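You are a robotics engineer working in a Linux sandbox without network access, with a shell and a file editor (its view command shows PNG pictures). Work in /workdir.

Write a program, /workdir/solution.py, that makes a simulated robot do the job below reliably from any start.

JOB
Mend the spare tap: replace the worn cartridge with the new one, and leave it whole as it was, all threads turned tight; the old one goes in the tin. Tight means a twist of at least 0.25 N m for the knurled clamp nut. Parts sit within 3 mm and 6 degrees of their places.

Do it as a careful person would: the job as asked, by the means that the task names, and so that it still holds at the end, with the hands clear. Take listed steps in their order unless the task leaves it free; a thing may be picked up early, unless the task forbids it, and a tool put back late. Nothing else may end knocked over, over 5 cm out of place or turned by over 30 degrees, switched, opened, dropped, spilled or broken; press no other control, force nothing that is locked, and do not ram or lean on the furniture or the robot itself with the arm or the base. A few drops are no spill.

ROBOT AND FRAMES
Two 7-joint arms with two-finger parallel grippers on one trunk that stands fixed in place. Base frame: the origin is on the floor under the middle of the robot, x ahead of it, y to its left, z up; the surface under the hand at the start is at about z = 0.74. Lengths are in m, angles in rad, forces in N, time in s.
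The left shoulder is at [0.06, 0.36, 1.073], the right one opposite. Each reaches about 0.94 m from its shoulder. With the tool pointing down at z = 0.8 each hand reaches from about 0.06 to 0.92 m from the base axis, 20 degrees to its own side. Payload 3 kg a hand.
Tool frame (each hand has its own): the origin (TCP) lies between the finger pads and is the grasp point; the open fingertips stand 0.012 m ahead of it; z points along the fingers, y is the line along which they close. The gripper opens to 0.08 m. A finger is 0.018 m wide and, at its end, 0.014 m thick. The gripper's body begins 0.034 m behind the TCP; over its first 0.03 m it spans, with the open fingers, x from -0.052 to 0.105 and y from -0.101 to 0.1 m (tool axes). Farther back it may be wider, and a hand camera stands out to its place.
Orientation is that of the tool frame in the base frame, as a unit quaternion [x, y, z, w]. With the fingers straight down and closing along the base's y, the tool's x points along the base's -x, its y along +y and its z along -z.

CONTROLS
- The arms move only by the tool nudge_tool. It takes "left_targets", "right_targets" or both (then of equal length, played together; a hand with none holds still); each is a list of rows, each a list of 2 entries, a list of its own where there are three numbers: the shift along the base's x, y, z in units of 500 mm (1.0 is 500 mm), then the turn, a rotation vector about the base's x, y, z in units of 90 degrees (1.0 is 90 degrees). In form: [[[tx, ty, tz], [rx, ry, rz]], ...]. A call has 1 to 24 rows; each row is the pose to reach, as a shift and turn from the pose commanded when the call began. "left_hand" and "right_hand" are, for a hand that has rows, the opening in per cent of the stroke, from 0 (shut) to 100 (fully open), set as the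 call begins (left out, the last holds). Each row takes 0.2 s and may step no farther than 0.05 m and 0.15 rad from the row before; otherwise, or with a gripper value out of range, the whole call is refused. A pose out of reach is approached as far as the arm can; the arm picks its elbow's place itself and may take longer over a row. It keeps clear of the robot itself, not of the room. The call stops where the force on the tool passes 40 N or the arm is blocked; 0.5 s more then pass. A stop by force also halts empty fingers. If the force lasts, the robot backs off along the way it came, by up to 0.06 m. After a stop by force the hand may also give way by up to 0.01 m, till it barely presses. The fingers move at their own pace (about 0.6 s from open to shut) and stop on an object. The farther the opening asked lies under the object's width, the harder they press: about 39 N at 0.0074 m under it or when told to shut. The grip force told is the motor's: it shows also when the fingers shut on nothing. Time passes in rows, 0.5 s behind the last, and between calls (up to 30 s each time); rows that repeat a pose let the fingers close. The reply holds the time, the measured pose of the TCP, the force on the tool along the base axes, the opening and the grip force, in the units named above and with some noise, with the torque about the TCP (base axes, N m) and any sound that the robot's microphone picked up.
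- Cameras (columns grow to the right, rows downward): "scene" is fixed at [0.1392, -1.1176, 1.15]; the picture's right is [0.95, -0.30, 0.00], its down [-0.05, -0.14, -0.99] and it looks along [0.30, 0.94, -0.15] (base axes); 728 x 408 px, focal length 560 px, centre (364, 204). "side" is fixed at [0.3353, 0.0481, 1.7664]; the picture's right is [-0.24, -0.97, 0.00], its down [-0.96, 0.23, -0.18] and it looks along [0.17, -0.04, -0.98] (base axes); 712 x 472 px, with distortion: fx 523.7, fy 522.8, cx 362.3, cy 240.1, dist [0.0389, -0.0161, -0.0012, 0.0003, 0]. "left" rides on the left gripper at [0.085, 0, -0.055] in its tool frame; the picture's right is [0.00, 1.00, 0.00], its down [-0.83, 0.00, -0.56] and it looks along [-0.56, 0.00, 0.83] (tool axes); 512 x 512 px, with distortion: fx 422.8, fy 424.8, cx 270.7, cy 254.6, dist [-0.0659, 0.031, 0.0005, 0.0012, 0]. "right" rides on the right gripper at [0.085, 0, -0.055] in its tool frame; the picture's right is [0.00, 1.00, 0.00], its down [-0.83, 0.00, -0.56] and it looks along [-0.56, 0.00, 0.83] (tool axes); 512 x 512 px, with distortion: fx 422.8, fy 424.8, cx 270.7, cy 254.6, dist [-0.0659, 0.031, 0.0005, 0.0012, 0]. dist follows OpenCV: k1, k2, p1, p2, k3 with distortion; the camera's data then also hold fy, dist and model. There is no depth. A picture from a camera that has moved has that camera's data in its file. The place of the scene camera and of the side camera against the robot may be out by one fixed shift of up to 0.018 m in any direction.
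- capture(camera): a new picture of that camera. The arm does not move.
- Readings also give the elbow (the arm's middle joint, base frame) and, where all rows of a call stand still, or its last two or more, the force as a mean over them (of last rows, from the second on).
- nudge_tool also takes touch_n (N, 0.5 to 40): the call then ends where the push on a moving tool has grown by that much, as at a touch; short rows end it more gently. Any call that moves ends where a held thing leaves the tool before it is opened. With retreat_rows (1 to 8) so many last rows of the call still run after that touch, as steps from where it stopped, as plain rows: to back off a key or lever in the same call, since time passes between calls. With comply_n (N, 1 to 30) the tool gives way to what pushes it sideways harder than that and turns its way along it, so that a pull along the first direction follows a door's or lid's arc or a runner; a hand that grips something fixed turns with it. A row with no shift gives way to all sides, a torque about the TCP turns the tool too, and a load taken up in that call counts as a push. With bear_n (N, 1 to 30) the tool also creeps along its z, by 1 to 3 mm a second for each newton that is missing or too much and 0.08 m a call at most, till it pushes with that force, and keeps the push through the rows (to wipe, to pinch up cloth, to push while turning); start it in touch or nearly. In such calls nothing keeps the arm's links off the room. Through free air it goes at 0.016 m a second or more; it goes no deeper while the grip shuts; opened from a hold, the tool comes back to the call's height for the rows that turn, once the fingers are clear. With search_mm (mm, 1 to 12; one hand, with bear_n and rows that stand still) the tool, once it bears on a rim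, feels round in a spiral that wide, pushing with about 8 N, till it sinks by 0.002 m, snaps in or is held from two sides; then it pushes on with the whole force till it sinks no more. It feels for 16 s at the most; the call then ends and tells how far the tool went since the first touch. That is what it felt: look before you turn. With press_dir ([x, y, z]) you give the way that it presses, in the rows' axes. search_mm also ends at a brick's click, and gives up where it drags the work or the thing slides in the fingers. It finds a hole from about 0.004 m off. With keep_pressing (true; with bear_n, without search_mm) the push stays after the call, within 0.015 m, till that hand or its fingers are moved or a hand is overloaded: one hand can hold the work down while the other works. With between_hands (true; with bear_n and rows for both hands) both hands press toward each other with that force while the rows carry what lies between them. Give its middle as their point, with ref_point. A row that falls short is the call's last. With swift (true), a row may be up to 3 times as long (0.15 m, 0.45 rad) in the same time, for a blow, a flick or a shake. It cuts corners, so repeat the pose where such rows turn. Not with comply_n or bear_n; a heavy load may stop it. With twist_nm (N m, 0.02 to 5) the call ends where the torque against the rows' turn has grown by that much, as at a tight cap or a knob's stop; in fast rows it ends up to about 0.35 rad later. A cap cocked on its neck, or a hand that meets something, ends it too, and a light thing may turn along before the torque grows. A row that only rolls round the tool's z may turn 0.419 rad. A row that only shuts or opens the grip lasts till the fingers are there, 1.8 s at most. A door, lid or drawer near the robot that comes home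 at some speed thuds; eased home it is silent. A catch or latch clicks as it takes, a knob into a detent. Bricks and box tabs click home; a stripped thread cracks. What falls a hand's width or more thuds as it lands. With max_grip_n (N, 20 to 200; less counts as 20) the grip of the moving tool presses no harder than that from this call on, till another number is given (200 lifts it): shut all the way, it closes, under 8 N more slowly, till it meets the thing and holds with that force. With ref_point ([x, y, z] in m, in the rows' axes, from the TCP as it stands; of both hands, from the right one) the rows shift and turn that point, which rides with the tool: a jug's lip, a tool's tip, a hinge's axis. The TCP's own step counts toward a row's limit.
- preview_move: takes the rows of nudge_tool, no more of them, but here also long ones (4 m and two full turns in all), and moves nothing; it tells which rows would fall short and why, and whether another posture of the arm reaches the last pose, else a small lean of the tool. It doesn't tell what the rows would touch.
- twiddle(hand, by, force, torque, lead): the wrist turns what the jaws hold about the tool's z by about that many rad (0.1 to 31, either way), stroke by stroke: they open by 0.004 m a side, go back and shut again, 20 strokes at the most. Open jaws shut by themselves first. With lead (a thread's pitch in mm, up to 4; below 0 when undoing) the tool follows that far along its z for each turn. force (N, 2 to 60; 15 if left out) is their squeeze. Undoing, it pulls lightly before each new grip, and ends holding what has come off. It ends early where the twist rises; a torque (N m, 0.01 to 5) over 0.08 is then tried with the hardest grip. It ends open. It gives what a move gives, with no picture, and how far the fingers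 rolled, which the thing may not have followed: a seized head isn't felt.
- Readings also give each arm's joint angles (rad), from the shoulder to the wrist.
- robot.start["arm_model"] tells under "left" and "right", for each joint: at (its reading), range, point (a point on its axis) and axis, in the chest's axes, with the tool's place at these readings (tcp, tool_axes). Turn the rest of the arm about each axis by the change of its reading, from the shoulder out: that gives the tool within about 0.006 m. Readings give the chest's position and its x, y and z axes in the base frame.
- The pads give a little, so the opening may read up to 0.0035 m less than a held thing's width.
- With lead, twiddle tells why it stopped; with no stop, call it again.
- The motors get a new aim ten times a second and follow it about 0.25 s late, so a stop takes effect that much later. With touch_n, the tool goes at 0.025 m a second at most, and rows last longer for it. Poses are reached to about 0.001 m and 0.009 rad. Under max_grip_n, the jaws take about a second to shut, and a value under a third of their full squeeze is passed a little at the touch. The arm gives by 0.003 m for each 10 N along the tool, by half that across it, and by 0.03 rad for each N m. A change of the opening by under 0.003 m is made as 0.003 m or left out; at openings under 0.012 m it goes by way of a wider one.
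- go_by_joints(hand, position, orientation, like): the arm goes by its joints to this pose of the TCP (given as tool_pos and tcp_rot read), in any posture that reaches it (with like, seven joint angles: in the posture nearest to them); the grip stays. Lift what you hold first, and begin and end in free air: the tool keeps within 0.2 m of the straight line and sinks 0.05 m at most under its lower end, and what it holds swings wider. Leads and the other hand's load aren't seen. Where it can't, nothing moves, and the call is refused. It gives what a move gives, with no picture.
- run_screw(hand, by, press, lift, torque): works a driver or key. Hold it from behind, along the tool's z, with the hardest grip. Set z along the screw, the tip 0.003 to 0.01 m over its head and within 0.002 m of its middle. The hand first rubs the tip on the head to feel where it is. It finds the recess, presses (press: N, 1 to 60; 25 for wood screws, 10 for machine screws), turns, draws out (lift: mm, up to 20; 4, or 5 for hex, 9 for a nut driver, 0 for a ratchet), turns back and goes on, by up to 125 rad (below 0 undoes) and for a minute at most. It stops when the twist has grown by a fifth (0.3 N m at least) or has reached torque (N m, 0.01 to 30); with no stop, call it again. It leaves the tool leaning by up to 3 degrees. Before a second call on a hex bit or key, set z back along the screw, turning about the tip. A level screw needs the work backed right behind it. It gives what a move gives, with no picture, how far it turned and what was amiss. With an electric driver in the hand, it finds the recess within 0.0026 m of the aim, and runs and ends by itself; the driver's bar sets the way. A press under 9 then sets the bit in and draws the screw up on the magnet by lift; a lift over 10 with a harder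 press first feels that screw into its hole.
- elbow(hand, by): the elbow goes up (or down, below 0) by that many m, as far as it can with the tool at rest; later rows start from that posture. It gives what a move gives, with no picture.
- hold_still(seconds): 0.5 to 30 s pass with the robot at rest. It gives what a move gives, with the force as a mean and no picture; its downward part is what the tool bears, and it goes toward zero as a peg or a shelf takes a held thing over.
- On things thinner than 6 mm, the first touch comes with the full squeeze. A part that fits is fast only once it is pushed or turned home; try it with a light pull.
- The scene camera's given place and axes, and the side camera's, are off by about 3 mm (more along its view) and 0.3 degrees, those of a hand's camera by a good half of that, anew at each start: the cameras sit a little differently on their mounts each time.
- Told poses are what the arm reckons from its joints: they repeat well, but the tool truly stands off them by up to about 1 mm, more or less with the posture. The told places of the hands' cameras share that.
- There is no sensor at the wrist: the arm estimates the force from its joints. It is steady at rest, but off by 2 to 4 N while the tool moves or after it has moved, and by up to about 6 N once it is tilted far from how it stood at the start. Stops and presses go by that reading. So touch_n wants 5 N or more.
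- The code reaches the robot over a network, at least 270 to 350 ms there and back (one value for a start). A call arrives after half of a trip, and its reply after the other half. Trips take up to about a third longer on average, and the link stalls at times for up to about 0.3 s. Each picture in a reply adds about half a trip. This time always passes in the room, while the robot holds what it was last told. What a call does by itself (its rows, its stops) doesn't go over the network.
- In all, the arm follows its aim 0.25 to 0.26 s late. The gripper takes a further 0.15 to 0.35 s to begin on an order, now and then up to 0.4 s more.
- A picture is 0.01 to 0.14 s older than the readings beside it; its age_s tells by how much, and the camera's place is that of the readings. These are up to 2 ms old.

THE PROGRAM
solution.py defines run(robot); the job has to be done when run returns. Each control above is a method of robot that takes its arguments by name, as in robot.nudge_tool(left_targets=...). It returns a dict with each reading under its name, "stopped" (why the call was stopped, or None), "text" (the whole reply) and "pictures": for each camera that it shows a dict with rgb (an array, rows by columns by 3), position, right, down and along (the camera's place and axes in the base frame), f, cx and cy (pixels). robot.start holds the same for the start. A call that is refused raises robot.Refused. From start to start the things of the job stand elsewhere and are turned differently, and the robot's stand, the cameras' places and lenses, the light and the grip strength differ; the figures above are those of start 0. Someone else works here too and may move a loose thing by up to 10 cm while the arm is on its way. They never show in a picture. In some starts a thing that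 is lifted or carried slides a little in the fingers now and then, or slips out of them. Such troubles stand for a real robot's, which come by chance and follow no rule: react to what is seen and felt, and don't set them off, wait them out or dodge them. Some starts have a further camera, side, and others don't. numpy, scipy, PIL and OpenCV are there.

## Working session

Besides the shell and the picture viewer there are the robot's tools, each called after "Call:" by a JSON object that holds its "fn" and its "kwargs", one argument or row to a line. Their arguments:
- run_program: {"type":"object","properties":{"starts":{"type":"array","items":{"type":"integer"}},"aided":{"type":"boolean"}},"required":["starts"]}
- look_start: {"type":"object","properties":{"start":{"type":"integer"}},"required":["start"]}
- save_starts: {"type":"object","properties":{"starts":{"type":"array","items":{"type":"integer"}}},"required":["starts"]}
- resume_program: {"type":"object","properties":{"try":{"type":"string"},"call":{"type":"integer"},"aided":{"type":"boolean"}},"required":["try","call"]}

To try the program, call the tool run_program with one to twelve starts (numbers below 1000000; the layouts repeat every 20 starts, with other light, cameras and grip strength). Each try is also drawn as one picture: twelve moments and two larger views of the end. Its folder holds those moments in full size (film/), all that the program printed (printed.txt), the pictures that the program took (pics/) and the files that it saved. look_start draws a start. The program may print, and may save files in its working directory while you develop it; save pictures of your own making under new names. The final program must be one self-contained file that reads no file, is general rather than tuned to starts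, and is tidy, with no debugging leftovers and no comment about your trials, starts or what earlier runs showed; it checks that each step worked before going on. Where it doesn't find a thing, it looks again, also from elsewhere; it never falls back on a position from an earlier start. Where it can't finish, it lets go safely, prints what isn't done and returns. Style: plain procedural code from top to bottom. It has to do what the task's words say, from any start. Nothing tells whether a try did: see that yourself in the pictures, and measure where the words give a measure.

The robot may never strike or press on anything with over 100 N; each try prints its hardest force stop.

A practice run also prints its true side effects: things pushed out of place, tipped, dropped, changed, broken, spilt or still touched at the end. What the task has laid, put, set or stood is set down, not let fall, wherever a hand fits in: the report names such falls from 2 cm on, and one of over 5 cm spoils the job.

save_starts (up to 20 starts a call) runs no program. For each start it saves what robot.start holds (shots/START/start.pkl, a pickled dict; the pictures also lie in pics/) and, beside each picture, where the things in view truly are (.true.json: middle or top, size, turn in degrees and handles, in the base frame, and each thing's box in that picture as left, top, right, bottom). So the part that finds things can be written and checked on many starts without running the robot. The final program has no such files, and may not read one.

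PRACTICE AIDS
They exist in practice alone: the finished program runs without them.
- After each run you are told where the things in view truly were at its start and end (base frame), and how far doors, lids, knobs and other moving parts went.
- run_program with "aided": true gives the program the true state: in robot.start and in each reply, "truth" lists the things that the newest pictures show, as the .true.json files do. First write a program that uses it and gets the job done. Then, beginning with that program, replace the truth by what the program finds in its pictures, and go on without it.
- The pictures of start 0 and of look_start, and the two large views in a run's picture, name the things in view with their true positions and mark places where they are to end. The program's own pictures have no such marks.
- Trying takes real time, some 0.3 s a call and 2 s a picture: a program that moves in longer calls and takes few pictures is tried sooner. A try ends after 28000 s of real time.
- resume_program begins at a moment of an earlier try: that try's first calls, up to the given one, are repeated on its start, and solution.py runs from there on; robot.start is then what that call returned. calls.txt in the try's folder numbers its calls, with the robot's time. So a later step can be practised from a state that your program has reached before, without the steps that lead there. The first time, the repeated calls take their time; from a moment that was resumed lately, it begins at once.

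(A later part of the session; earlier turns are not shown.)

Call:
{"fn": "run_program", "kwargs": {
  "starts": [110,111,112,113,114,115,116,117,118,119]
}}

```text
start 110: the program ran to its end; ended at 682 s after 397 calls; force stops 0; side effects: none; picture: runs/042_start110/film.png
truly, at the start (base frame, m): new cartridge middle [0.495, 0.173, 0.776], turned 71.0 degrees; dome cover middle [0.483, 0.0, 0.842], turned -90.0 degrees; spare tap lever middle [0.45, 0.0, 0.876], turned -90.0 degrees; scrap tray top [0.548, -0.135, 0.744], turned -90.0 degrees; swivel spout middle [0.43, 0.282, 0.825], turned -90.0 degrees; filter housing middle [0.573, 0.29, 0.798], turned -90.0 degrees; filter housing middle [0.573, 0.38, 0.798], turned -90.0 degrees; spout holder middle [0.448, 0.282, 0.751], turned -90.0 degrees; centring ring middle [0.333, 0.294, 0.746], turned -90.0 degrees; tin middle [0.548, -0.135, 0.753], turned -90.0 degrees; filter housing middle [0.573, 0.47, 0.798], turned -90.0 degrees; centring ring middle [0.333, 0.372, 0.746], turned -90.0 degrees; leaflet middle [0.759, 0.016, 0.873], turned -82.0 degrees; brown pizza box lid flap middle [0.635, -0.331, 0.741], turned to 0.0 degrees (shut 90.0, open 0.0); centring ring middle [0.333, 0.45, 0.746], turned -90.0 degrees; filter base middle [0.453, 0.51, 0.763], turned -90.0 degrees
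truly, at the end (base frame, m): new cartridge middle [0.483, 0.0, 0.841], turned 70.0 degrees; dome cover middle [0.483, 0.0, 0.842], turned -90.0 degrees; spare tap lever middle [0.45, 0.0, 0.876], turned -90.0 degrees; worn cartridge middle [0.548, -0.134, 0.78], turned -82.0 degrees; scrap tray top [0.548, -0.135, 0.744], turned -90.0 degrees; swivel spout middle [0.43, 0.282, 0.825], turned -90.0 degrees; centring ring middle [0.333, 0.372, 0.746], turned -90.0 degrees; centring ring middle [0.333, 0.45, 0.746], turned -90.0 degrees; filter housing middle [0.573, 0.38, 0.798], turned -90.0 degrees; centring ring middle [0.333, 0.294, 0.746], turned -90.0 degrees; filter housing middle [0.573, 0.47, 0.798], turned -90.0 degrees; filter base middle [0.453, 0.51, 0.763], turned -90.0 degrees; filter housing middle [0.573, 0.29, 0.798], turned -90.0 degrees; spout holder middle [0.448, 0.282, 0.751], turned -90.0 degrees; housing seal middle [0.333, 0.551, 0.743], turned -90.0 degrees; brown pizza box left lid wing middle [0.529, -0.44, 0.741], turned to 0.0 degrees (shut 90.0, open 0.0)
truly, parts that move: brown pizza box lid flap turns from 90 (shut) to 0 (open) degrees: 0 at the start, 0 to 0 on the way, 0 at the end; brown pizza box left lid wing turns from 90 (shut) to 0 (open) degrees: 0 at the start, 0 to 0 on the way, 0 at the end; brown pizza box lid turns from 90 (shut) to 0 (open) degrees: 0 at the start, 0 to 0 on the way, 0 at the end; brown pizza box left back ear turns from 90 (shut) to 0 (open) degrees: 0 at the start, 0 to 0 on the way, 0 at the end; brown pizza box right lid wing turns from 90 (shut) to 0 (open) degrees: 0 at the start, 0 to 0 on the way, 0 at the end
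The tap is mended, and the worn cartridge is in the tin.

start 111: the program ran to its end; ended at 686 s after 400 calls; force stops 1, the hardest at 40 N; side effects: none; picture: runs/042_start111/film.png
truly, at the start (base frame, m): new cartridge middle [0.423, 0.196, 0.776], turned 10.0 degrees; dome cover middle [0.483, 0.1, 0.842], turned -90.0 degrees; spare tap lever middle [0.45, 0.1, 0.876], turned -90.0 degrees; scrap tray top [0.548, -0.035, 0.744], turned -90.0 degrees; swivel spout middle [0.431, 0.382, 0.825], turned -90.0 degrees; filter housing middle [0.573, 0.39, 0.798], turned -90.0 degrees; filter housing middle [0.573, 0.48, 0.798], turned -90.0 degrees; filter housing middle [0.573, 0.57, 0.798], turned -90.0 degrees; spout holder middle [0.448, 0.382, 0.751], turned -90.0 degrees; brown pizza box lid flap middle [0.635, -0.231, 0.741], turned to 0.0 degrees (shut 90.0, open 0.0); tin middle [0.548, -0.035, 0.753], turned -90.0 degrees; leaflet middle [0.789, 0.134, 0.873], turned -102.0 degrees; leaflet middle [0.767, 0.61, 0.873], turned -90.0 degrees; centring ring middle [0.333, 0.394, 0.746], turned -90.0 degrees; filter base middle [0.453, 0.61, 0.763], turned -90.0 degrees; centring ring middle [0.333, 0.472, 0.746], turned -90.0 degrees
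truly, at the end (base frame, m): new cartridge middle [0.483, 0.1, 0.841], turned 10.0 degrees; dome cover middle [0.483, 0.1, 0.842], turned -90.0 degrees; spare tap lever middle [0.45, 0.1, 0.876], turned -90.0 degrees; worn cartridge middle [0.548, -0.035, 0.78], turned -74.0 degrees; scrap tray top [0.548, -0.035, 0.744], turned -90.0 degrees; swivel spout middle [0.431, 0.382, 0.825], turned -90.0 degrees; centring ring middle [0.333, 0.394, 0.746], turned -90.0 degrees; centring ring middle [0.333, 0.472, 0.746], turned -90.0 degrees; spout holder middle [0.448, 0.382, 0.751], turned -90.0 degrees; filter housing middle [0.573, 0.39, 0.798], turned -90.0 degrees; filter housing middle [0.573, 0.48, 0.798], turned -90.0 degrees; centring ring middle [0.333, 0.55, 0.746], turned -90.0 degrees; brown pizza box left back ear middle [0.519, -0.46, 0.741], turned to 0.0 degrees (shut 90.0, open 0.0); brown pizza box left lid wing middle [0.528, -0.34, 0.741], turned to 0.0 degrees (shut 90.0, open 0.0); filter housing middle [0.573, 0.57, 0.798], turned -90.0 degrees; filter base middle [0.453, 0.61, 0.763], turned -90.0 degrees
truly, parts that move: brown pizza box lid flap turns from 90 (shut) to 0 (open) degrees: 0 at the start, 0 to 0 on the way, 0 at the end; brown pizza box lid turns from 90 (shut) to 0 (open) degrees: 0 at the start, 0 to 0 on the way, 0 at the end; brown pizza box right lid wing turns from 90 (shut) to 0 (open) degrees: 0 at the start, 0 to 0 on the way, 0 at the end; brown pizza box left lid wing turns from 90 (shut) to 0 (open) degrees: 0 at the start, 0 to 0 on the way, 0 at the end; brown pizza box left back ear turns from 90 (shut) to 0 (open) degrees: 0 at the start, 0 to 0 on the way, 0 at the end; brown pizza box left side turns from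 90 (shut) to 0 (open) degrees: 0 at the start, 0 to 0 on the way, 0 at the end; brown pizza box back wall turns from 90 (shut) to 0 (open) degrees: -0 at the start, -0 to -0 on the way, -0 at the end
The tap is mended, and the worn cartridge is in the tin.

start 112: the program ran to its end; ended at 764 s after 428 calls; force stops 0; side effects: none; picture: runs/042_start112/film.png
truly, at the start (base frame, m): new cartridge middle [0.554, 0.099, 0.776], turned -168.0 degrees; dome cover middle [0.583, 0.0, 0.842], turned -90.0 degrees; spare tap lever middle [0.55, 0.0, 0.876], turned -90.0 degrees; scrap tray top [0.648, -0.135, 0.744], turned -90.0 degrees; swivel spout middle [0.531, 0.282, 0.825], turned -90.0 degrees; tin middle [0.648, -0.135, 0.753], turned -90.0 degrees; filter housing middle [0.673, 0.29, 0.798], turned -90.0 degrees; filter housing middle [0.673, 0.38, 0.798], turned -90.0 degrees; spout holder middle [0.548, 0.282, 0.751], turned -90.0 degrees; brown pizza box lid flap middle [0.735, -0.331, 0.741], turned to 0.0 degrees (shut 90.0, open 0.0); filter housing middle [0.673, 0.47, 0.798], turned -90.0 degrees; brown pizza box left lid wing middle [0.628, -0.44, 0.741], turned to 0.0 degrees (shut 90.0, open 0.0)
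truly, at the end (base frame, m): new cartridge middle [0.583, 0.0, 0.841], turned -169.0 degrees; dome cover middle [0.583, 0.0, 0.842], turned -90.0 degrees; spare tap lever middle [0.55, 0.0, 0.876], turned -90.0 degrees; worn cartridge middle [0.648, -0.135, 0.78], turned -90.0 degrees; scrap tray top [0.648, -0.135, 0.744], turned -90.0 degrees; swivel spout middle [0.531, 0.282, 0.825], turned -90.0 degrees; centring ring middle [0.433, 0.372, 0.746], turned -90.0 degrees; centring ring middle [0.433, 0.45, 0.746], turned -90.0 degrees; centring ring middle [0.433, 0.294, 0.746], turned -90.0 degrees; housing seal middle [0.433, 0.551, 0.743], turned -90.0 degrees; filter base middle [0.553, 0.51, 0.763], turned -90.0 degrees; spout holder middle [0.548, 0.282, 0.751], turned -90.0 degrees; filter housing middle [0.673, 0.38, 0.798], turned -90.0 degrees; housing seal middle [0.433, 0.638, 0.743], turned -90.0 degrees; filter housing middle [0.673, 0.47, 0.798], turned -90.0 degrees; filter housing middle [0.673, 0.29, 0.798], turned -90.0 degrees
truly, parts that move: brown pizza box lid flap turns from 90 (shut) to 0 (open) degrees: 0 at the start, 0 to 0 on the way, 0 at the end; brown pizza box left lid wing turns from 90 (shut) to 0 (open) degrees: 0 at the start, 0 to 0 on the way, 0 at the end; brown pizza box lid turns from 90 (shut) to 0 (open) degrees: 0 at the start, 0 to 0 on the way, 0 at the end; brown pizza box right lid wing turns from 90 (shut) to 0 (open) degrees: 0 at the start, 0 to 0 on the way, 0 at the end; brown pizza box left back ear turns from 90 (shut) to 0 (open) degrees: 0 at the start, 0 to 0 on the way, 0 at the end
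The worn cartridge slipped from the fingers.
The tap is mended, and the worn cartridge is in the tin.

start 113: the program ran to its end; ended at 956 s after 556 calls; force stops 0; side effects: none; picture: runs/042_start113/film.png
truly, at the start (base frame, m): new cartridge middle [0.589, 0.13, 0.776], turned -166.0 degrees; dome cover middle [0.483, 0.1, 0.842], turned -90.0 degrees; spare tap lever middle [0.45, 0.1, 0.876], turned -90.0 degrees; scrap tray top [0.548, -0.035, 0.744], turned -90.0 degrees; swivel spout middle [0.431, 0.382, 0.825], turned -90.0 degrees; filter housing middle [0.573, 0.39, 0.798], turned -90.0 degrees; filter housing middle [0.573, 0.48, 0.798], turned -90.0 degrees; spout holder middle [0.448, 0.382, 0.751], turned -90.0 degrees; tin middle [0.548, -0.035, 0.753], turned -90.0 degrees; filter housing middle [0.573, 0.57, 0.798], turned -90.0 degrees; brown pizza box lid flap middle [0.635, -0.231, 0.741], turned to 0.0 degrees (shut 90.0, open 0.0); leaflet middle [0.759, 0.094, 0.873], turned -96.0 degrees; filter base middle [0.453, 0.61, 0.763], turned -90.0 degrees; brown pizza box left lid wing middle [0.528, -0.34, 0.741], turned to 0.0 degrees (shut 90.0, open 0.0)
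truly, at the end (base frame, m): new cartridge middle [0.483, 0.1, 0.841], turned -20.0 degrees; dome cover middle [0.483, 0.1, 0.842], turned -89.0 degrees; spare tap lever middle [0.45, 0.101, 0.876], turned -91.0 degrees; worn cartridge middle [0.546, -0.035, 0.78], turned -81.0 degrees; scrap tray top [0.548, -0.035, 0.744], turned -90.0 degrees; swivel spout middle [0.431, 0.382, 0.825], turned -90.0 degrees; centring ring middle [0.333, 0.472, 0.746], turned -90.0 degrees; spout holder middle [0.448, 0.382, 0.751], turned -90.0 degrees; filter housing middle [0.573, 0.39, 0.798], turned -90.0 degrees; filter housing middle [0.573, 0.48, 0.798], turned -90.0 degrees; brown pizza box left back ear middle [0.519, -0.46, 0.741], turned to 0.0 degrees (shut 90.0, open 0.0); brown pizza box left lid wing middle [0.528, -0.34, 0.741], turned to 0.0 degrees (shut 90.0, open 0.0); filter base middle [0.453, 0.61, 0.763], turned -90.0 degrees; brown pizza box left side middle [0.518, -0.582, 0.741], turned to 0.0 degrees (shut 90.0, open 0.0); housing seal middle [0.333, 0.651, 0.743], turned -90.0 degrees; brown pizza box lid middle [0.635, -0.343, 0.741], turned to 0.0 degrees (shut 90.0, open 0.0)
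truly, parts that move: brown pizza box lid flap turns from 90 (shut) to 0 (open) degrees: 0 at the start, 0 to 0 on the way, 0 at the end; brown pizza box left lid wing turns from 90 (shut) to 0 (open) degrees: 0 at the start, 0 to 0 on the way, 0 at the end; brown pizza box left back ear turns from 90 (shut) to 0 (open) degrees: 0 at the start, 0 to 0 on the way, 0 at the end; brown pizza box lid turns from 90 (shut) to 0 (open) degrees: 0 at the start, 0 to 0 on the way, 0 at the end; brown pizza box back wall turns from 90 (shut) to 0 (open) degrees: -0 at the start, -0 to -0 on the way, -0 at the end; brown pizza box left side turns from 90 (shut) to 0 (open) degrees: 0 at the start, 0 to 0 on the way, 0 at the end; brown pizza box right lid wing turns from 90 (shut) to 0 (open) degrees: 0 at the start, 0 to 0 on the way, 0 at the end
The lever slipped from the fingers.
The tap is mended, and the worn cartridge is in the tin.

start 114: the program ran to its end; ended at 699 s after 393 calls; force stops 0; side effects: none; picture: runs/042_start114/film.png
truly, at the start (base frame, m): new cartridge middle [0.705, -0.059, 0.776], turned -121.0 degrees; dome cover middle [0.583, -0.1, 0.842], turned -90.0 degrees; spare tap lever middle [0.55, -0.1, 0.876], turned -90.0 degrees; scrap tray top [0.479, -0.124, 0.744], turned -89.0 degrees; swivel spout middle [0.531, 0.182, 0.825], turned -90.0 degrees; filter housing middle [0.673, 0.19, 0.798], turned -90.0 degrees; filter housing middle [0.673, 0.28, 0.798], turned -90.0 degrees; spout holder middle [0.548, 0.182, 0.751], turned -90.0 degrees; centring ring middle [0.433, 0.194, 0.746], turned -90.0 degrees; centring ring middle [0.433, 0.272, 0.746], turned -90.0 degrees; filter housing middle [0.673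, 0.37, 0.798], turned -90.0 degrees
truly, at the end (base frame, m): new cartridge middle [0.583, -0.1, 0.841], turned -121.0 degrees; knurled clamp nut middle [0.583, -0.1, 0.839], turned -169.0 degrees; dome cover middle [0.583, -0.1, 0.842], turned -90.0 degrees; spare tap lever middle [0.55, -0.1, 0.876], turned -90.0 degrees; worn cartridge middle [0.477, -0.125, 0.78], turned -95.0 degrees; scrap tray top [0.479, -0.124, 0.744], turned -89.0 degrees; centring ring middle [0.433, 0.35, 0.746], turned -90.0 degrees; housing seal middle [0.433, 0.451, 0.743], turned -90.0 degrees; centring ring middle [0.433, 0.272, 0.746], turned -90.0 degrees; housing seal middle [0.433, 0.538, 0.743], turned -90.0 degrees; filter base middle [0.553, 0.41, 0.763], turned -90.0 degrees; swivel spout middle [0.531, 0.182, 0.825], turned -90.0 degrees; centring ring middle [0.433, 0.194, 0.746], turned -90.0 degrees; housing seal middle [0.433, 0.625, 0.743], turned -90.0 degrees; filter housing middle [0.673, 0.37, 0.798], turned -90.0 degrees; filter housing middle [0.673, 0.28, 0.798], turned -90.0 degrees
truly, parts that move: brown pizza box lid flap turns from 90 (shut) to 0 (open) degrees: 0 at the start, 0 to 0 on the way, 0 at the end; brown pizza box lid turns from 90 (shut) to 0 (open) degrees: 0 at the start, 0 to 0 on the way, 0 at the end; brown pizza box right lid wing turns from 90 (shut) to 0 (open) degrees: 0 at the start, 0 to 0 on the way, 0 at the end
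The tap is mended, and the worn cartridge is in the tin.

start 115: the program ran to its end; ended at 695 s after 385 calls; force stops 0; side effects: none; picture: runs/042_start115/film.png
truly, at the start (base frame, m): new cartridge middle [0.53, -0.001, 0.776], turned -33.0 degrees; dome cover middle [0.583, -0.1, 0.842], turned -90.0 degrees; spare tap lever middle [0.55, -0.1, 0.876], turned -90.0 degrees; scrap tray top [0.648, -0.235, 0.744], turned -90.0 degrees; swivel spout middle [0.53, 0.182, 0.825], turned -90.0 degrees; filter housing middle [0.673, 0.19, 0.798], turned -90.0 degrees; filter housing middle [0.673, 0.28, 0.798], turned -90.0 degrees; tin middle [0.648, -0.235, 0.753], turned -90.0 degrees; spout holder middle [0.548, 0.182, 0.751], turned -90.0 degrees; filter housing middle [0.673, 0.37, 0.798], turned -90.0 degrees; brown pizza box lid flap middle [0.735, -0.431, 0.741], turned to 0.0 degrees (shut 90.0, open 0.0); centring ring middle [0.433, 0.194, 0.746], turned -90.0 degrees; brown pizza box left lid wing middle [0.629, -0.54, 0.741], turned to 0.0 degrees (shut 90.0, open 0.0); centring ring middle [0.433, 0.272, 0.746], turned -90.0 degrees; brown pizza box lid middle [0.735, -0.543, 0.741], turned to 0.0 degrees (shut 90.0, open 0.0); filter base middle [0.553, 0.41, 0.763], turned -90.0 degrees
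truly, at the end (base frame, m): new cartridge middle [0.583, -0.1, 0.841], turned -33.0 degrees; dome cover middle [0.583, -0.1, 0.842], turned -90.0 degrees; spare tap lever middle [0.55, -0.1, 0.876], turned -90.0 degrees; worn cartridge middle [0.649, -0.236, 0.78], turned -97.0 degrees; scrap tray top [0.648, -0.235, 0.744], turned -90.0 degrees; centring ring middle [0.433, 0.35, 0.746], turned -90.0 degrees; housing seal middle [0.433, 0.451, 0.743], turned -90.0 degrees; centring ring middle [0.433, 0.272, 0.746], turned -90.0 degrees; housing seal middle [0.433, 0.538, 0.743], turned -90.0 degrees; filter base middle [0.553, 0.41, 0.763], turned -90.0 degrees; swivel spout middle [0.53, 0.182, 0.825], turned -90.0 degrees; centring ring middle [0.433, 0.194, 0.746], turned -90.0 degrees; housing seal middle [0.433, 0.625, 0.743], turned -90.0 degrees; filter housing middle [0.673, 0.37, 0.798], turned -90.0 degrees; filter housing middle [0.673, 0.28, 0.798], turned -90.0 degrees; carbon cartridge middle [0.673, 0.487, 0.795], turned -90.0 degrees
truly, parts that move: brown pizza box lid flap turns from 90 (shut) to 0 (open) degrees: 0 at the start, 0 to 0 on the way, 0 at the end; brown pizza box left lid wing turns from 90 (shut) to 0 (open) degrees: 0 at the start, 0 to 0 on the way, 0 at the end; brown pizza box lid turns from 90 (shut) to 0 (open) degrees: 0 at the start, 0 to 0 on the way, 0 at the end; brown pizza box right lid wing turns from 90 (shut) to 0 (open) degrees: 0 at the start, 0 to 0 on the way, 0 at the end
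The tap is mended, and the worn cartridge is in the tin.

start 116: the program ran to its end; ended at 798 s after 464 calls; force stops 0; side effects: none; picture: runs/042_start116/film.png
truly, at the start (base frame, m): new cartridge middle [0.53, 0.227, 0.776], turned -164.0 degrees; dome cover middle [0.483, 0.05, 0.842], turned -90.0 degrees; spare tap lever middle [0.45, 0.05, 0.876], turned -90.0 degrees; scrap tray top [0.548, -0.085, 0.744], turned -90.0 degrees; tin middle [0.548, -0.085, 0.753], turned -90.0 degrees; filter housing middle [0.573, 0.34, 0.798], turned -90.0 degrees; swivel spout middle [0.431, 0.332, 0.825], turned -90.0 degrees; brown pizza box lid flap middle [0.635, -0.281, 0.741], turned to 0.0 degrees (shut 90.0, open 0.0); filter housing middle [0.573, 0.43, 0.798], turned -90.0 degrees; brown pizza box left lid wing middle [0.528, -0.39, 0.741], turned to 0.0 degrees (shut 90.0, open 0.0); leaflet middle [0.747, 0.106, 0.873], turned -87.0 degrees; brown pizza box lid middle [0.635, -0.393, 0.741], turned to 0.0 degrees (shut 90.0, open 0.0); filter housing middle [0.573, 0.52, 0.798], turned -90.0 degrees; spout holder middle [0.448, 0.332, 0.751], turned -90.0 degrees; brown pizza box right lid wing middle [0.742, -0.39, 0.741], turned to 0.0 degrees (shut 90.0, open 0.0)
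truly, at the end (base frame, m): new cartridge middle [0.483, 0.05, 0.841], turned -165.0 degrees; dome cover middle [0.483, 0.05, 0.842], turned -71.0 degrees; spare tap lever middle [0.45, 0.05, 0.876], turned -90.0 degrees; worn cartridge middle [0.549, -0.087, 0.78], turned -124.0 degrees; scrap tray top [0.548, -0.085, 0.744], turned -90.0 degrees; swivel spout middle [0.431, 0.332, 0.825], turned -90.0 degrees; centring ring middle [0.333, 0.422, 0.746], turned -90.0 degrees; centring ring middle [0.333, 0.344, 0.746], turned -90.0 degrees; filter housing middle [0.573, 0.43, 0.798], turned -90.0 degrees; centring ring middle [0.333, 0.5, 0.746], turned -90.0 degrees; filter housing middle [0.573, 0.34, 0.798], turned -90.0 degrees; spout holder middle [0.448, 0.332, 0.751], turned -90.0 degrees; filter housing middle [0.573, 0.52, 0.798], turned -90.0 degrees; filter base middle [0.453, 0.56, 0.763], turned -90.0 degrees; brown pizza box left lid wing middle [0.528, -0.39, 0.741], turned to 0.0 degrees (shut 90.0, open 0.0); brown pizza box left back ear middle [0.519, -0.51, 0.741], turned to 0.0 degrees (shut 90.0, open 0.0)
truly, parts that move: brown pizza box lid flap turns from 90 (shut) to 0 (open) degrees: 0 at the start, 0 to 0 on the way, 0 at the end; brown pizza box left lid wing turns from 90 (shut) to 0 (open) degrees: 0 at the start, 0 to 0 on the way, 0 at the end; brown pizza box lid turns from 90 (shut) to 0 (open) degrees: 0 at the start, 0 to 0 on the way, 0 at the end; brown pizza box right lid wing turns from 90 (shut) to 0 (open) degrees: 0 at the start, 0 to 0 on the way, 0 at the end; brown pizza box left back ear turns from 90 (shut) to 0 (open) degrees: 0 at the start, 0 to 0 on the way, 0 at the end; brown pizza box left side turns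 from 90 (shut) to 0 (open) degrees: 0 at the start, 0 to 0 on the way, 0 at the end; brown pizza box back wall turns from 90 (shut) to 0 (open) degrees: -0 at the start, -0 to -0 on the way, -0 at the end
The dome cover slipped from the fingers.
The dome cover slipped from the fingers.
The tap is mended, and the worn cartridge is in the tin.

start 117: the program ran to its end; ended at 754 s after 457 calls; force stops 0; side effects: none; picture: runs/042_start117/film.png
truly, at the start (base frame, m): new cartridge middle [0.536, 0.112, 0.776], turned -82.0 degrees; dome cover middle [0.483, 0.0, 0.842], turned -90.0 degrees; spare tap lever middle [0.45, 0.0, 0.876], turned -90.0 degrees; scrap tray top [0.548, -0.135, 0.744], turned -90.0 degrees; filter housing middle [0.573, 0.29, 0.798], turned -90.0 degrees; filter housing middle [0.573, 0.38, 0.798], turned -90.0 degrees; swivel spout middle [0.43, 0.282, 0.825], turned -90.0 degrees; filter housing middle [0.573, 0.47, 0.798], turned -90.0 degrees; leaflet middle [0.767, 0.51, 0.873], turned -90.0 degrees; spout holder middle [0.448, 0.282, 0.751], turned -90.0 degrees; brown pizza box lid flap middle [0.635, -0.331, 0.741], turned to 0.0 degrees (shut 90.0, open 0.0); brown pizza box lid middle [0.635, -0.443, 0.741], turned to 0.0 degrees (shut 90.0, open 0.0); carbon cartridge middle [0.573, 0.587, 0.795], turned -90.0 degrees; brown pizza box left lid wing middle [0.529, -0.44, 0.741], turned to 0.0 degrees (shut 90.0, open 0.0)
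truly, at the end (base frame, m): new cartridge middle [0.483, 0.0, 0.841], turned -82.0 degrees; dome cover middle [0.483, 0.0, 0.842], turned -90.0 degrees; spare tap lever middle [0.45, 0.0, 0.876], turned -89.0 degrees; worn cartridge middle [0.548, -0.136, 0.78], turned -94.0 degrees; scrap tray top [0.548, -0.135, 0.744], turned -90.0 degrees; swivel spout middle [0.43, 0.282, 0.825], turned -90.0 degrees; centring ring middle [0.333, 0.372, 0.746], turned -90.0 degrees; centring ring middle [0.333, 0.45, 0.746], turned -90.0 degrees; filter housing middle [0.573, 0.38, 0.798], turned -90.0 degrees; centring ring middle [0.333, 0.294, 0.746], turned -90.0 degrees; filter housing middle [0.573, 0.47, 0.798], turned -90.0 degrees; filter base middle [0.453, 0.51, 0.763], turned -90.0 degrees; filter housing middle [0.573, 0.29, 0.798], turned -90.0 degrees; spout holder middle [0.448, 0.282, 0.751], turned -90.0 degrees; housing seal middle [0.333, 0.551, 0.743], turned -90.0 degrees; brown pizza box left lid wing middle [0.529, -0.44, 0.741], turned to 0.0 degrees (shut 90.0, open 0.0)
truly, parts that move: brown pizza box lid flap turns from 90 (shut) to 0 (open) degrees: 0 at the start, 0 to 0 on the way, 0 at the end; brown pizza box lid turns from 90 (shut) to 0 (open) degrees: 0 at the start, 0 to 0 on the way, 0 at the end; brown pizza box left lid wing turns from 90 (shut) to 0 (open) degrees: 0 at the start, 0 to 0 on the way, 0 at the end; brown pizza box left back ear turns from 90 (shut) to 0 (open) degrees: 0 at the start, 0 to 0 on the way, 0 at the end; brown pizza box right lid wing turns from 90 (shut) to 0 (open) degrees: 0 at the start, 0 to 0 on the way, 0 at the end; brown pizza box back wall turns from 90 (shut) to 0 (open) degrees: -0 at the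 start, -0 to -0 on the way, -0 at the end
The tap is mended, and the worn cartridge is in the tin.

start 118: the program ran to its end; ended at 743 s after 426 calls; force stops 0; side effects: none; picture: runs/042_start118/film.png
truly, at the start (base frame, m): new cartridge middle [0.641, 0.289, 0.776], turned 159.0 degrees; dome cover middle [0.583, 0.1, 0.842], turned -90.0 degrees; spare tap lever middle [0.55, 0.1, 0.876], turned -90.0 degrees; scrap tray top [0.503, 0.242, 0.744], turned -135.0 degrees; swivel spout middle [0.531, 0.382, 0.825], turned -90.0 degrees; filter housing middle [0.673, 0.39, 0.798], turned -90.0 degrees; filter housing middle [0.673, 0.48, 0.798], turned -90.0 degrees; spout holder middle [0.548, 0.382, 0.751], turned -90.0 degrees; centring ring middle [0.433, 0.394, 0.746], turned -90.0 degrees; centring ring middle [0.433, 0.472, 0.746], turned -90.0 degrees; tin middle [0.503, 0.242, 0.753], turned -135.0 degrees; filter housing middle [0.673, 0.57, 0.798], turned -90.0 degrees; brown pizza box lid flap middle [0.735, -0.231, 0.741], turned to 0.0 degrees (shut 90.0, open 0.0); centring ring middle [0.433, 0.55, 0.746], turned -90.0 degrees; filter base middle [0.553, 0.61, 0.763], turned -90.0 degrees; brown pizza box left lid wing middle [0.628, -0.34, 0.741], turned to 0.0 degrees (shut 90.0, open 0.0)
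truly, at the end (base frame, m): new cartridge middle [0.583, 0.1, 0.841], turned 149.0 degrees; dome cover middle [0.583, 0.1, 0.842], turned -90.0 degrees; spare tap lever middle [0.55, 0.1, 0.876], turned -90.0 degrees; worn cartridge middle [0.503, 0.242, 0.78], turned -94.0 degrees; scrap tray top [0.503, 0.242, 0.744], turned -135.0 degrees; swivel spout middle [0.531, 0.382, 0.825], turned -90.0 degrees; centring ring middle [0.433, 0.394, 0.746], turned -90.0 degrees; centring ring middle [0.433, 0.472, 0.746], turned -90.0 degrees; spout holder middle [0.548, 0.382, 0.751], turned -90.0 degrees; tin middle [0.503, 0.242, 0.753], turned -135.0 degrees; filter housing middle [0.673, 0.39, 0.798], turned -90.0 degrees; filter housing middle [0.673, 0.48, 0.798], turned -90.0 degrees; brown pizza box left back ear middle [0.619, -0.46, 0.741], turned to 0.0 degrees (shut 90.0, open 0.0); filter base middle [0.553, 0.61, 0.763], turned -90.0 degrees; brown pizza box left lid wing middle [0.628, -0.34, 0.741], turned to 0.0 degrees (shut 90.0, open 0.0); filter housing middle [0.673, 0.57, 0.798], turned -90.0 degrees
truly, parts that move: brown pizza box lid flap turns from 90 (shut) to 0 (open) degrees: 0 at the start, 0 to 0 on the way, 0 at the end; brown pizza box left lid wing turns from 90 (shut) to 0 (open) degrees: 0 at the start, 0 to 0 on the way, 0 at the end; brown pizza box lid turns from 90 (shut) to 0 (open) degrees: 0 at the start, 0 to 0 on the way, 0 at the end; brown pizza box right lid wing turns from 90 (shut) to 0 (open) degrees: 0 at the start, 0 to 0 on the way, 0 at the end; brown pizza box left back ear turns from 90 (shut) to 0 (open) degrees: 0 at the start, 0 to 0 on the way, 0 at the end; brown pizza box back wall turns from 90 (shut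) to 0 (open) degrees: -0 at the start, -0 to -0 on the way, -0 at the end
The tap is mended, and the worn cartridge is in the tin.

start 119: the program ran to its end; ended at 669 s after 363 calls; force stops 0; side effects: none; picture: runs/042_start119/film.png
truly, at the start (base frame, m): new cartridge middle [0.55, 0.168, 0.776], turned 146.0 degrees; dome cover middle [0.483, 0.0, 0.842], turned -90.0 degrees; spare tap lever middle [0.45, 0.0, 0.876], turned -90.0 degrees; scrap tray top [0.548, -0.135, 0.744], turned -90.0 degrees; swivel spout middle [0.43, 0.282, 0.825], turned -90.0 degrees; filter housing middle [0.573, 0.29, 0.798], turned -90.0 degrees; filter housing middle [0.573, 0.38, 0.798], turned -90.0 degrees; tin middle [0.548, -0.135, 0.753], turned -90.0 degrees; spout holder middle [0.448, 0.282, 0.751], turned -90.0 degrees; filter housing middle [0.573, 0.47, 0.798], turned -90.0 degrees; leaflet middle [0.778, 0.009, 0.873], turned -104.0 degrees; brown pizza box lid flap middle [0.635, -0.331, 0.741], turned to 0.0 degrees (shut 90.0, open 0.0)
truly, at the end (base frame, m): new cartridge middle [0.483, 0.0, 0.841], turned 146.0 degrees; knurled clamp nut middle [0.483, 0.0, 0.839], turned -122.0 degrees; dome cover middle [0.483, 0.0, 0.842], turned -90.0 degrees; spare tap lever middle [0.45, 0.0, 0.876], turned -90.0 degrees; worn cartridge middle [0.55, -0.136, 0.78], turned -15.0 degrees; scrap tray top [0.548, -0.135, 0.744], turned -90.0 degrees; swivel spout middle [0.43, 0.282, 0.825], turned -90.0 degrees; centring ring middle [0.333, 0.372, 0.746], turned -90.0 degrees; centring ring middle [0.333, 0.45, 0.746], turned -90.0 degrees; filter housing middle [0.573, 0.38, 0.798], turned -90.0 degrees; centring ring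 middle [0.333, 0.294, 0.746], turned -90.0 degrees; filter housing middle [0.573, 0.47, 0.798], turned -90.0 degrees; filter base middle [0.453, 0.51, 0.763], turned -90.0 degrees; filter housing middle [0.573, 0.29, 0.798], turned -90.0 degrees; spout holder middle [0.448, 0.282, 0.751], turned -90.0 degrees; housing seal middle [0.333, 0.551, 0.743], turned -90.0 degrees
truly, parts that move: brown pizza box lid flap turns from 90 (shut) to 0 (open) degrees: 0 at the start, 0 to 0 on the way, 0 at the end; brown pizza box left lid wing turns from 90 (shut) to 0 (open) degrees: 0 at the start, 0 to 0 on the way, 0 at the end; brown pizza box left back ear turns from 90 (shut) to 0 (open) degrees: 0 at the start, 0 to 0 on the way, 0 at the end; brown pizza box lid turns from 90 (shut) to 0 (open) degrees: 0 at the start, 0 to 0 on the way, 0 at the end
The tap is mended, and the worn cartridge is in the tin.
```

```bash
cd /workdir; cmp solution.py dev/main_042.py && echo same; ls runs/042_start111; sed -n 1,4p runs/042_start111/calls.txt | cut -c1-300; grep -n -iE 'limit|thud|snap|pop|left the tool' runs/042_start11[1236]/calls.txt | cut -c1-260 | head -30; ls runs/042_start113/film | head -20
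```

```text
same
calls.txt
film
film.png
pics
printed.txt
solution.py
1 2.4 s nudge_tool
2 2.7 s capture
3 5.5 s nudge_tool
4 5.8 s capture
00_0s.png
01_39s.png
02_84s.png
03_120s.png
04_172s.png
05_236s.png
06_303s.png
07_420s.png
08_579s.png
09_716s.png
10_839s.png
11_956s.png
```

View /workdir/runs/042_start113/film.png

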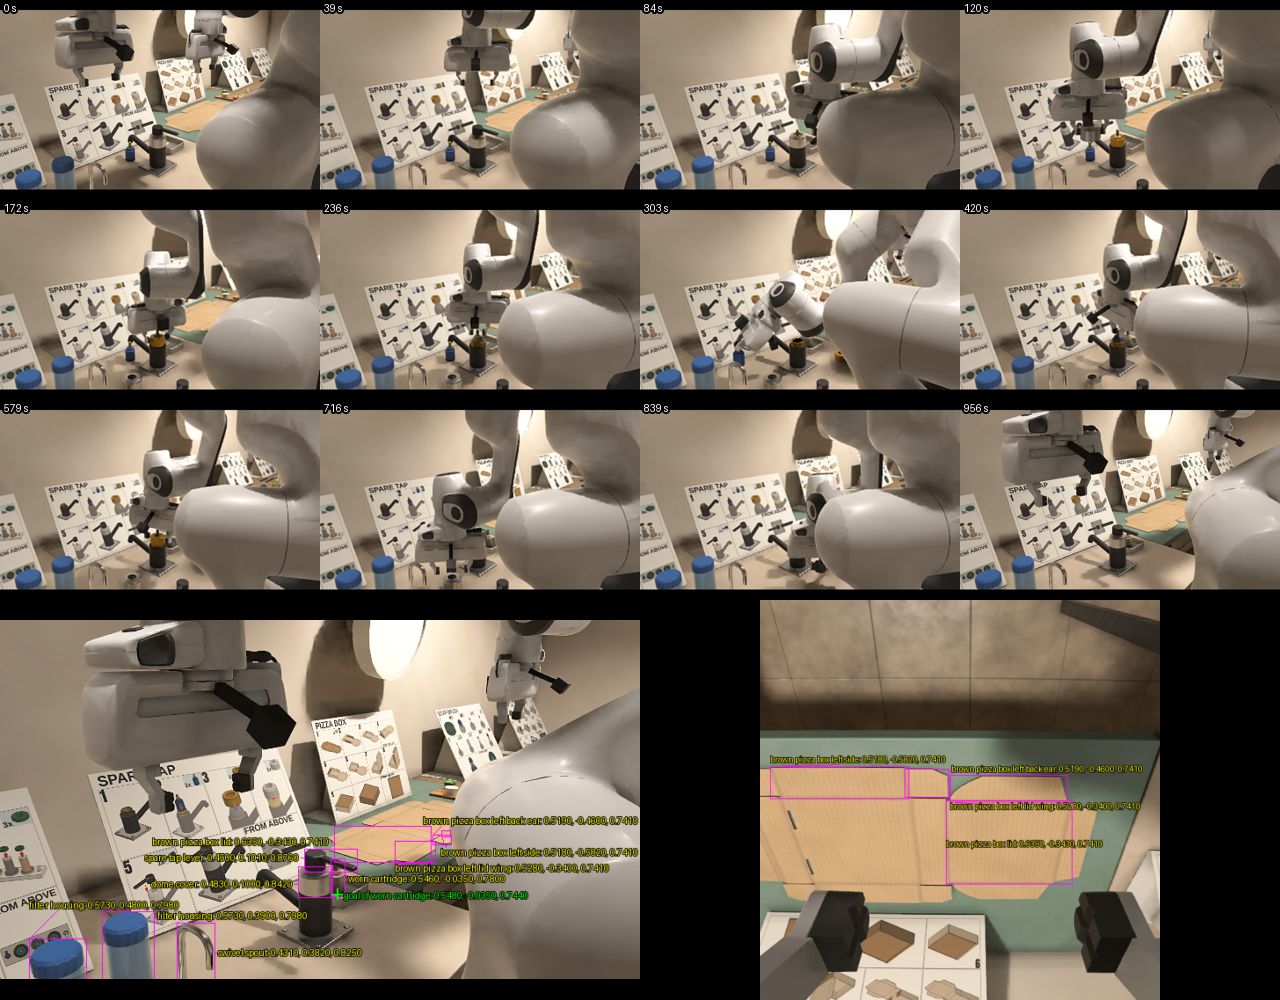

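```bash
cd /workdir && cat > /tmp/m.py <<'E'
import glob,cv2,numpy as np
top,bot=[],[]
for s in range(110,120):
    fs=sorted(f for f in glob.glob(f'runs/042_start{s}/pics/*') if f.endswith(('left.png','right.png','left.jpg','right.jpg')))
    for row,f in ((top,fs[-5]),(bot,fs[-2])):
        im=cv2.resize(cv2.imread(f),(320,320),interpolation=cv2.INTER_AREA); cv2.putText(im,str(s),(5,20),0,0.7,(0,255,255),2); row.append(im)
cv2.imwrite('/tmp/o.png',np.vstack([np.hstack(top[:5]),np.hstack(bot[:5]),np.hstack(top[5:]),np.hstack(bot[5:])]))
E
python3 /tmp/m.py; cat runs/042_start111/printed.txt; grep -v -E '^[0-9]+ [0-9.]+ s [a-z_]+$' runs/042_start111/calls.txt | cut -c1-200 | head
```

```text
The tap is mended, and the worn cartridge is in the tin.
```

View /tmp/o.png

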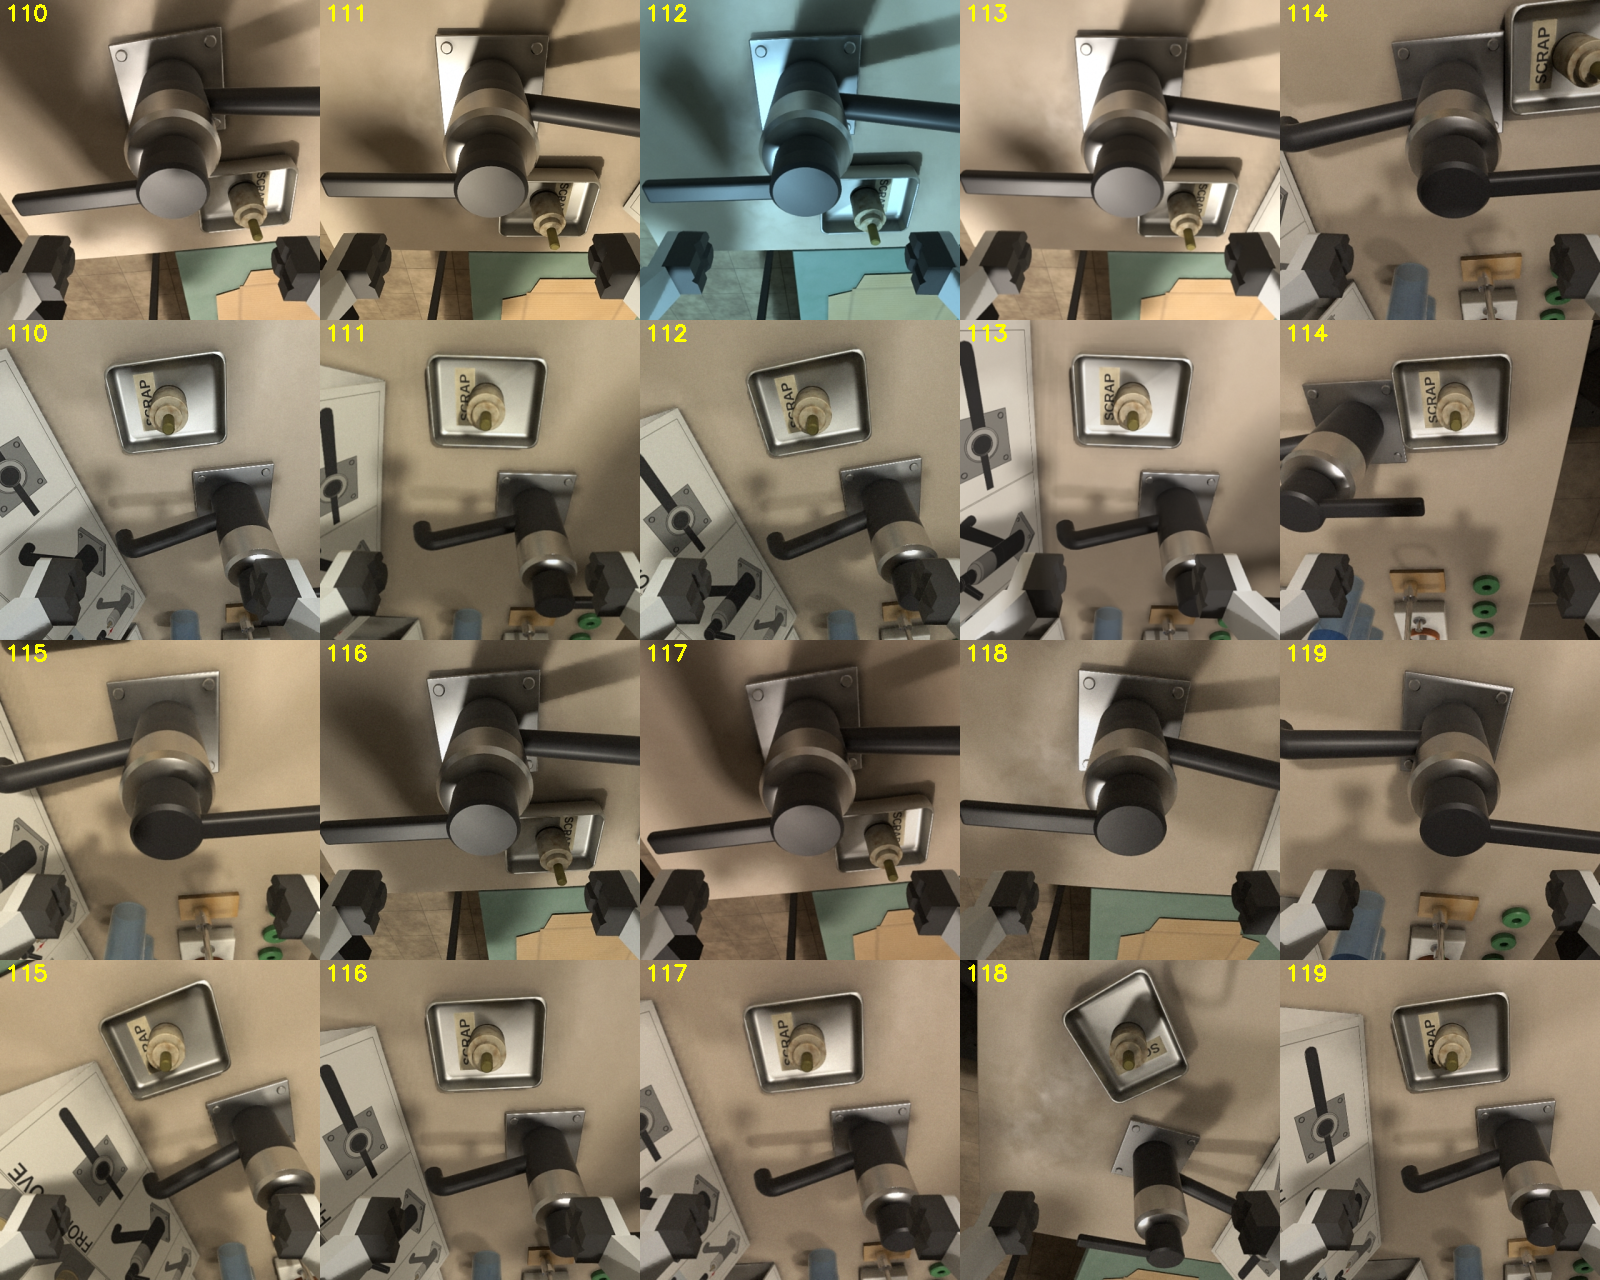

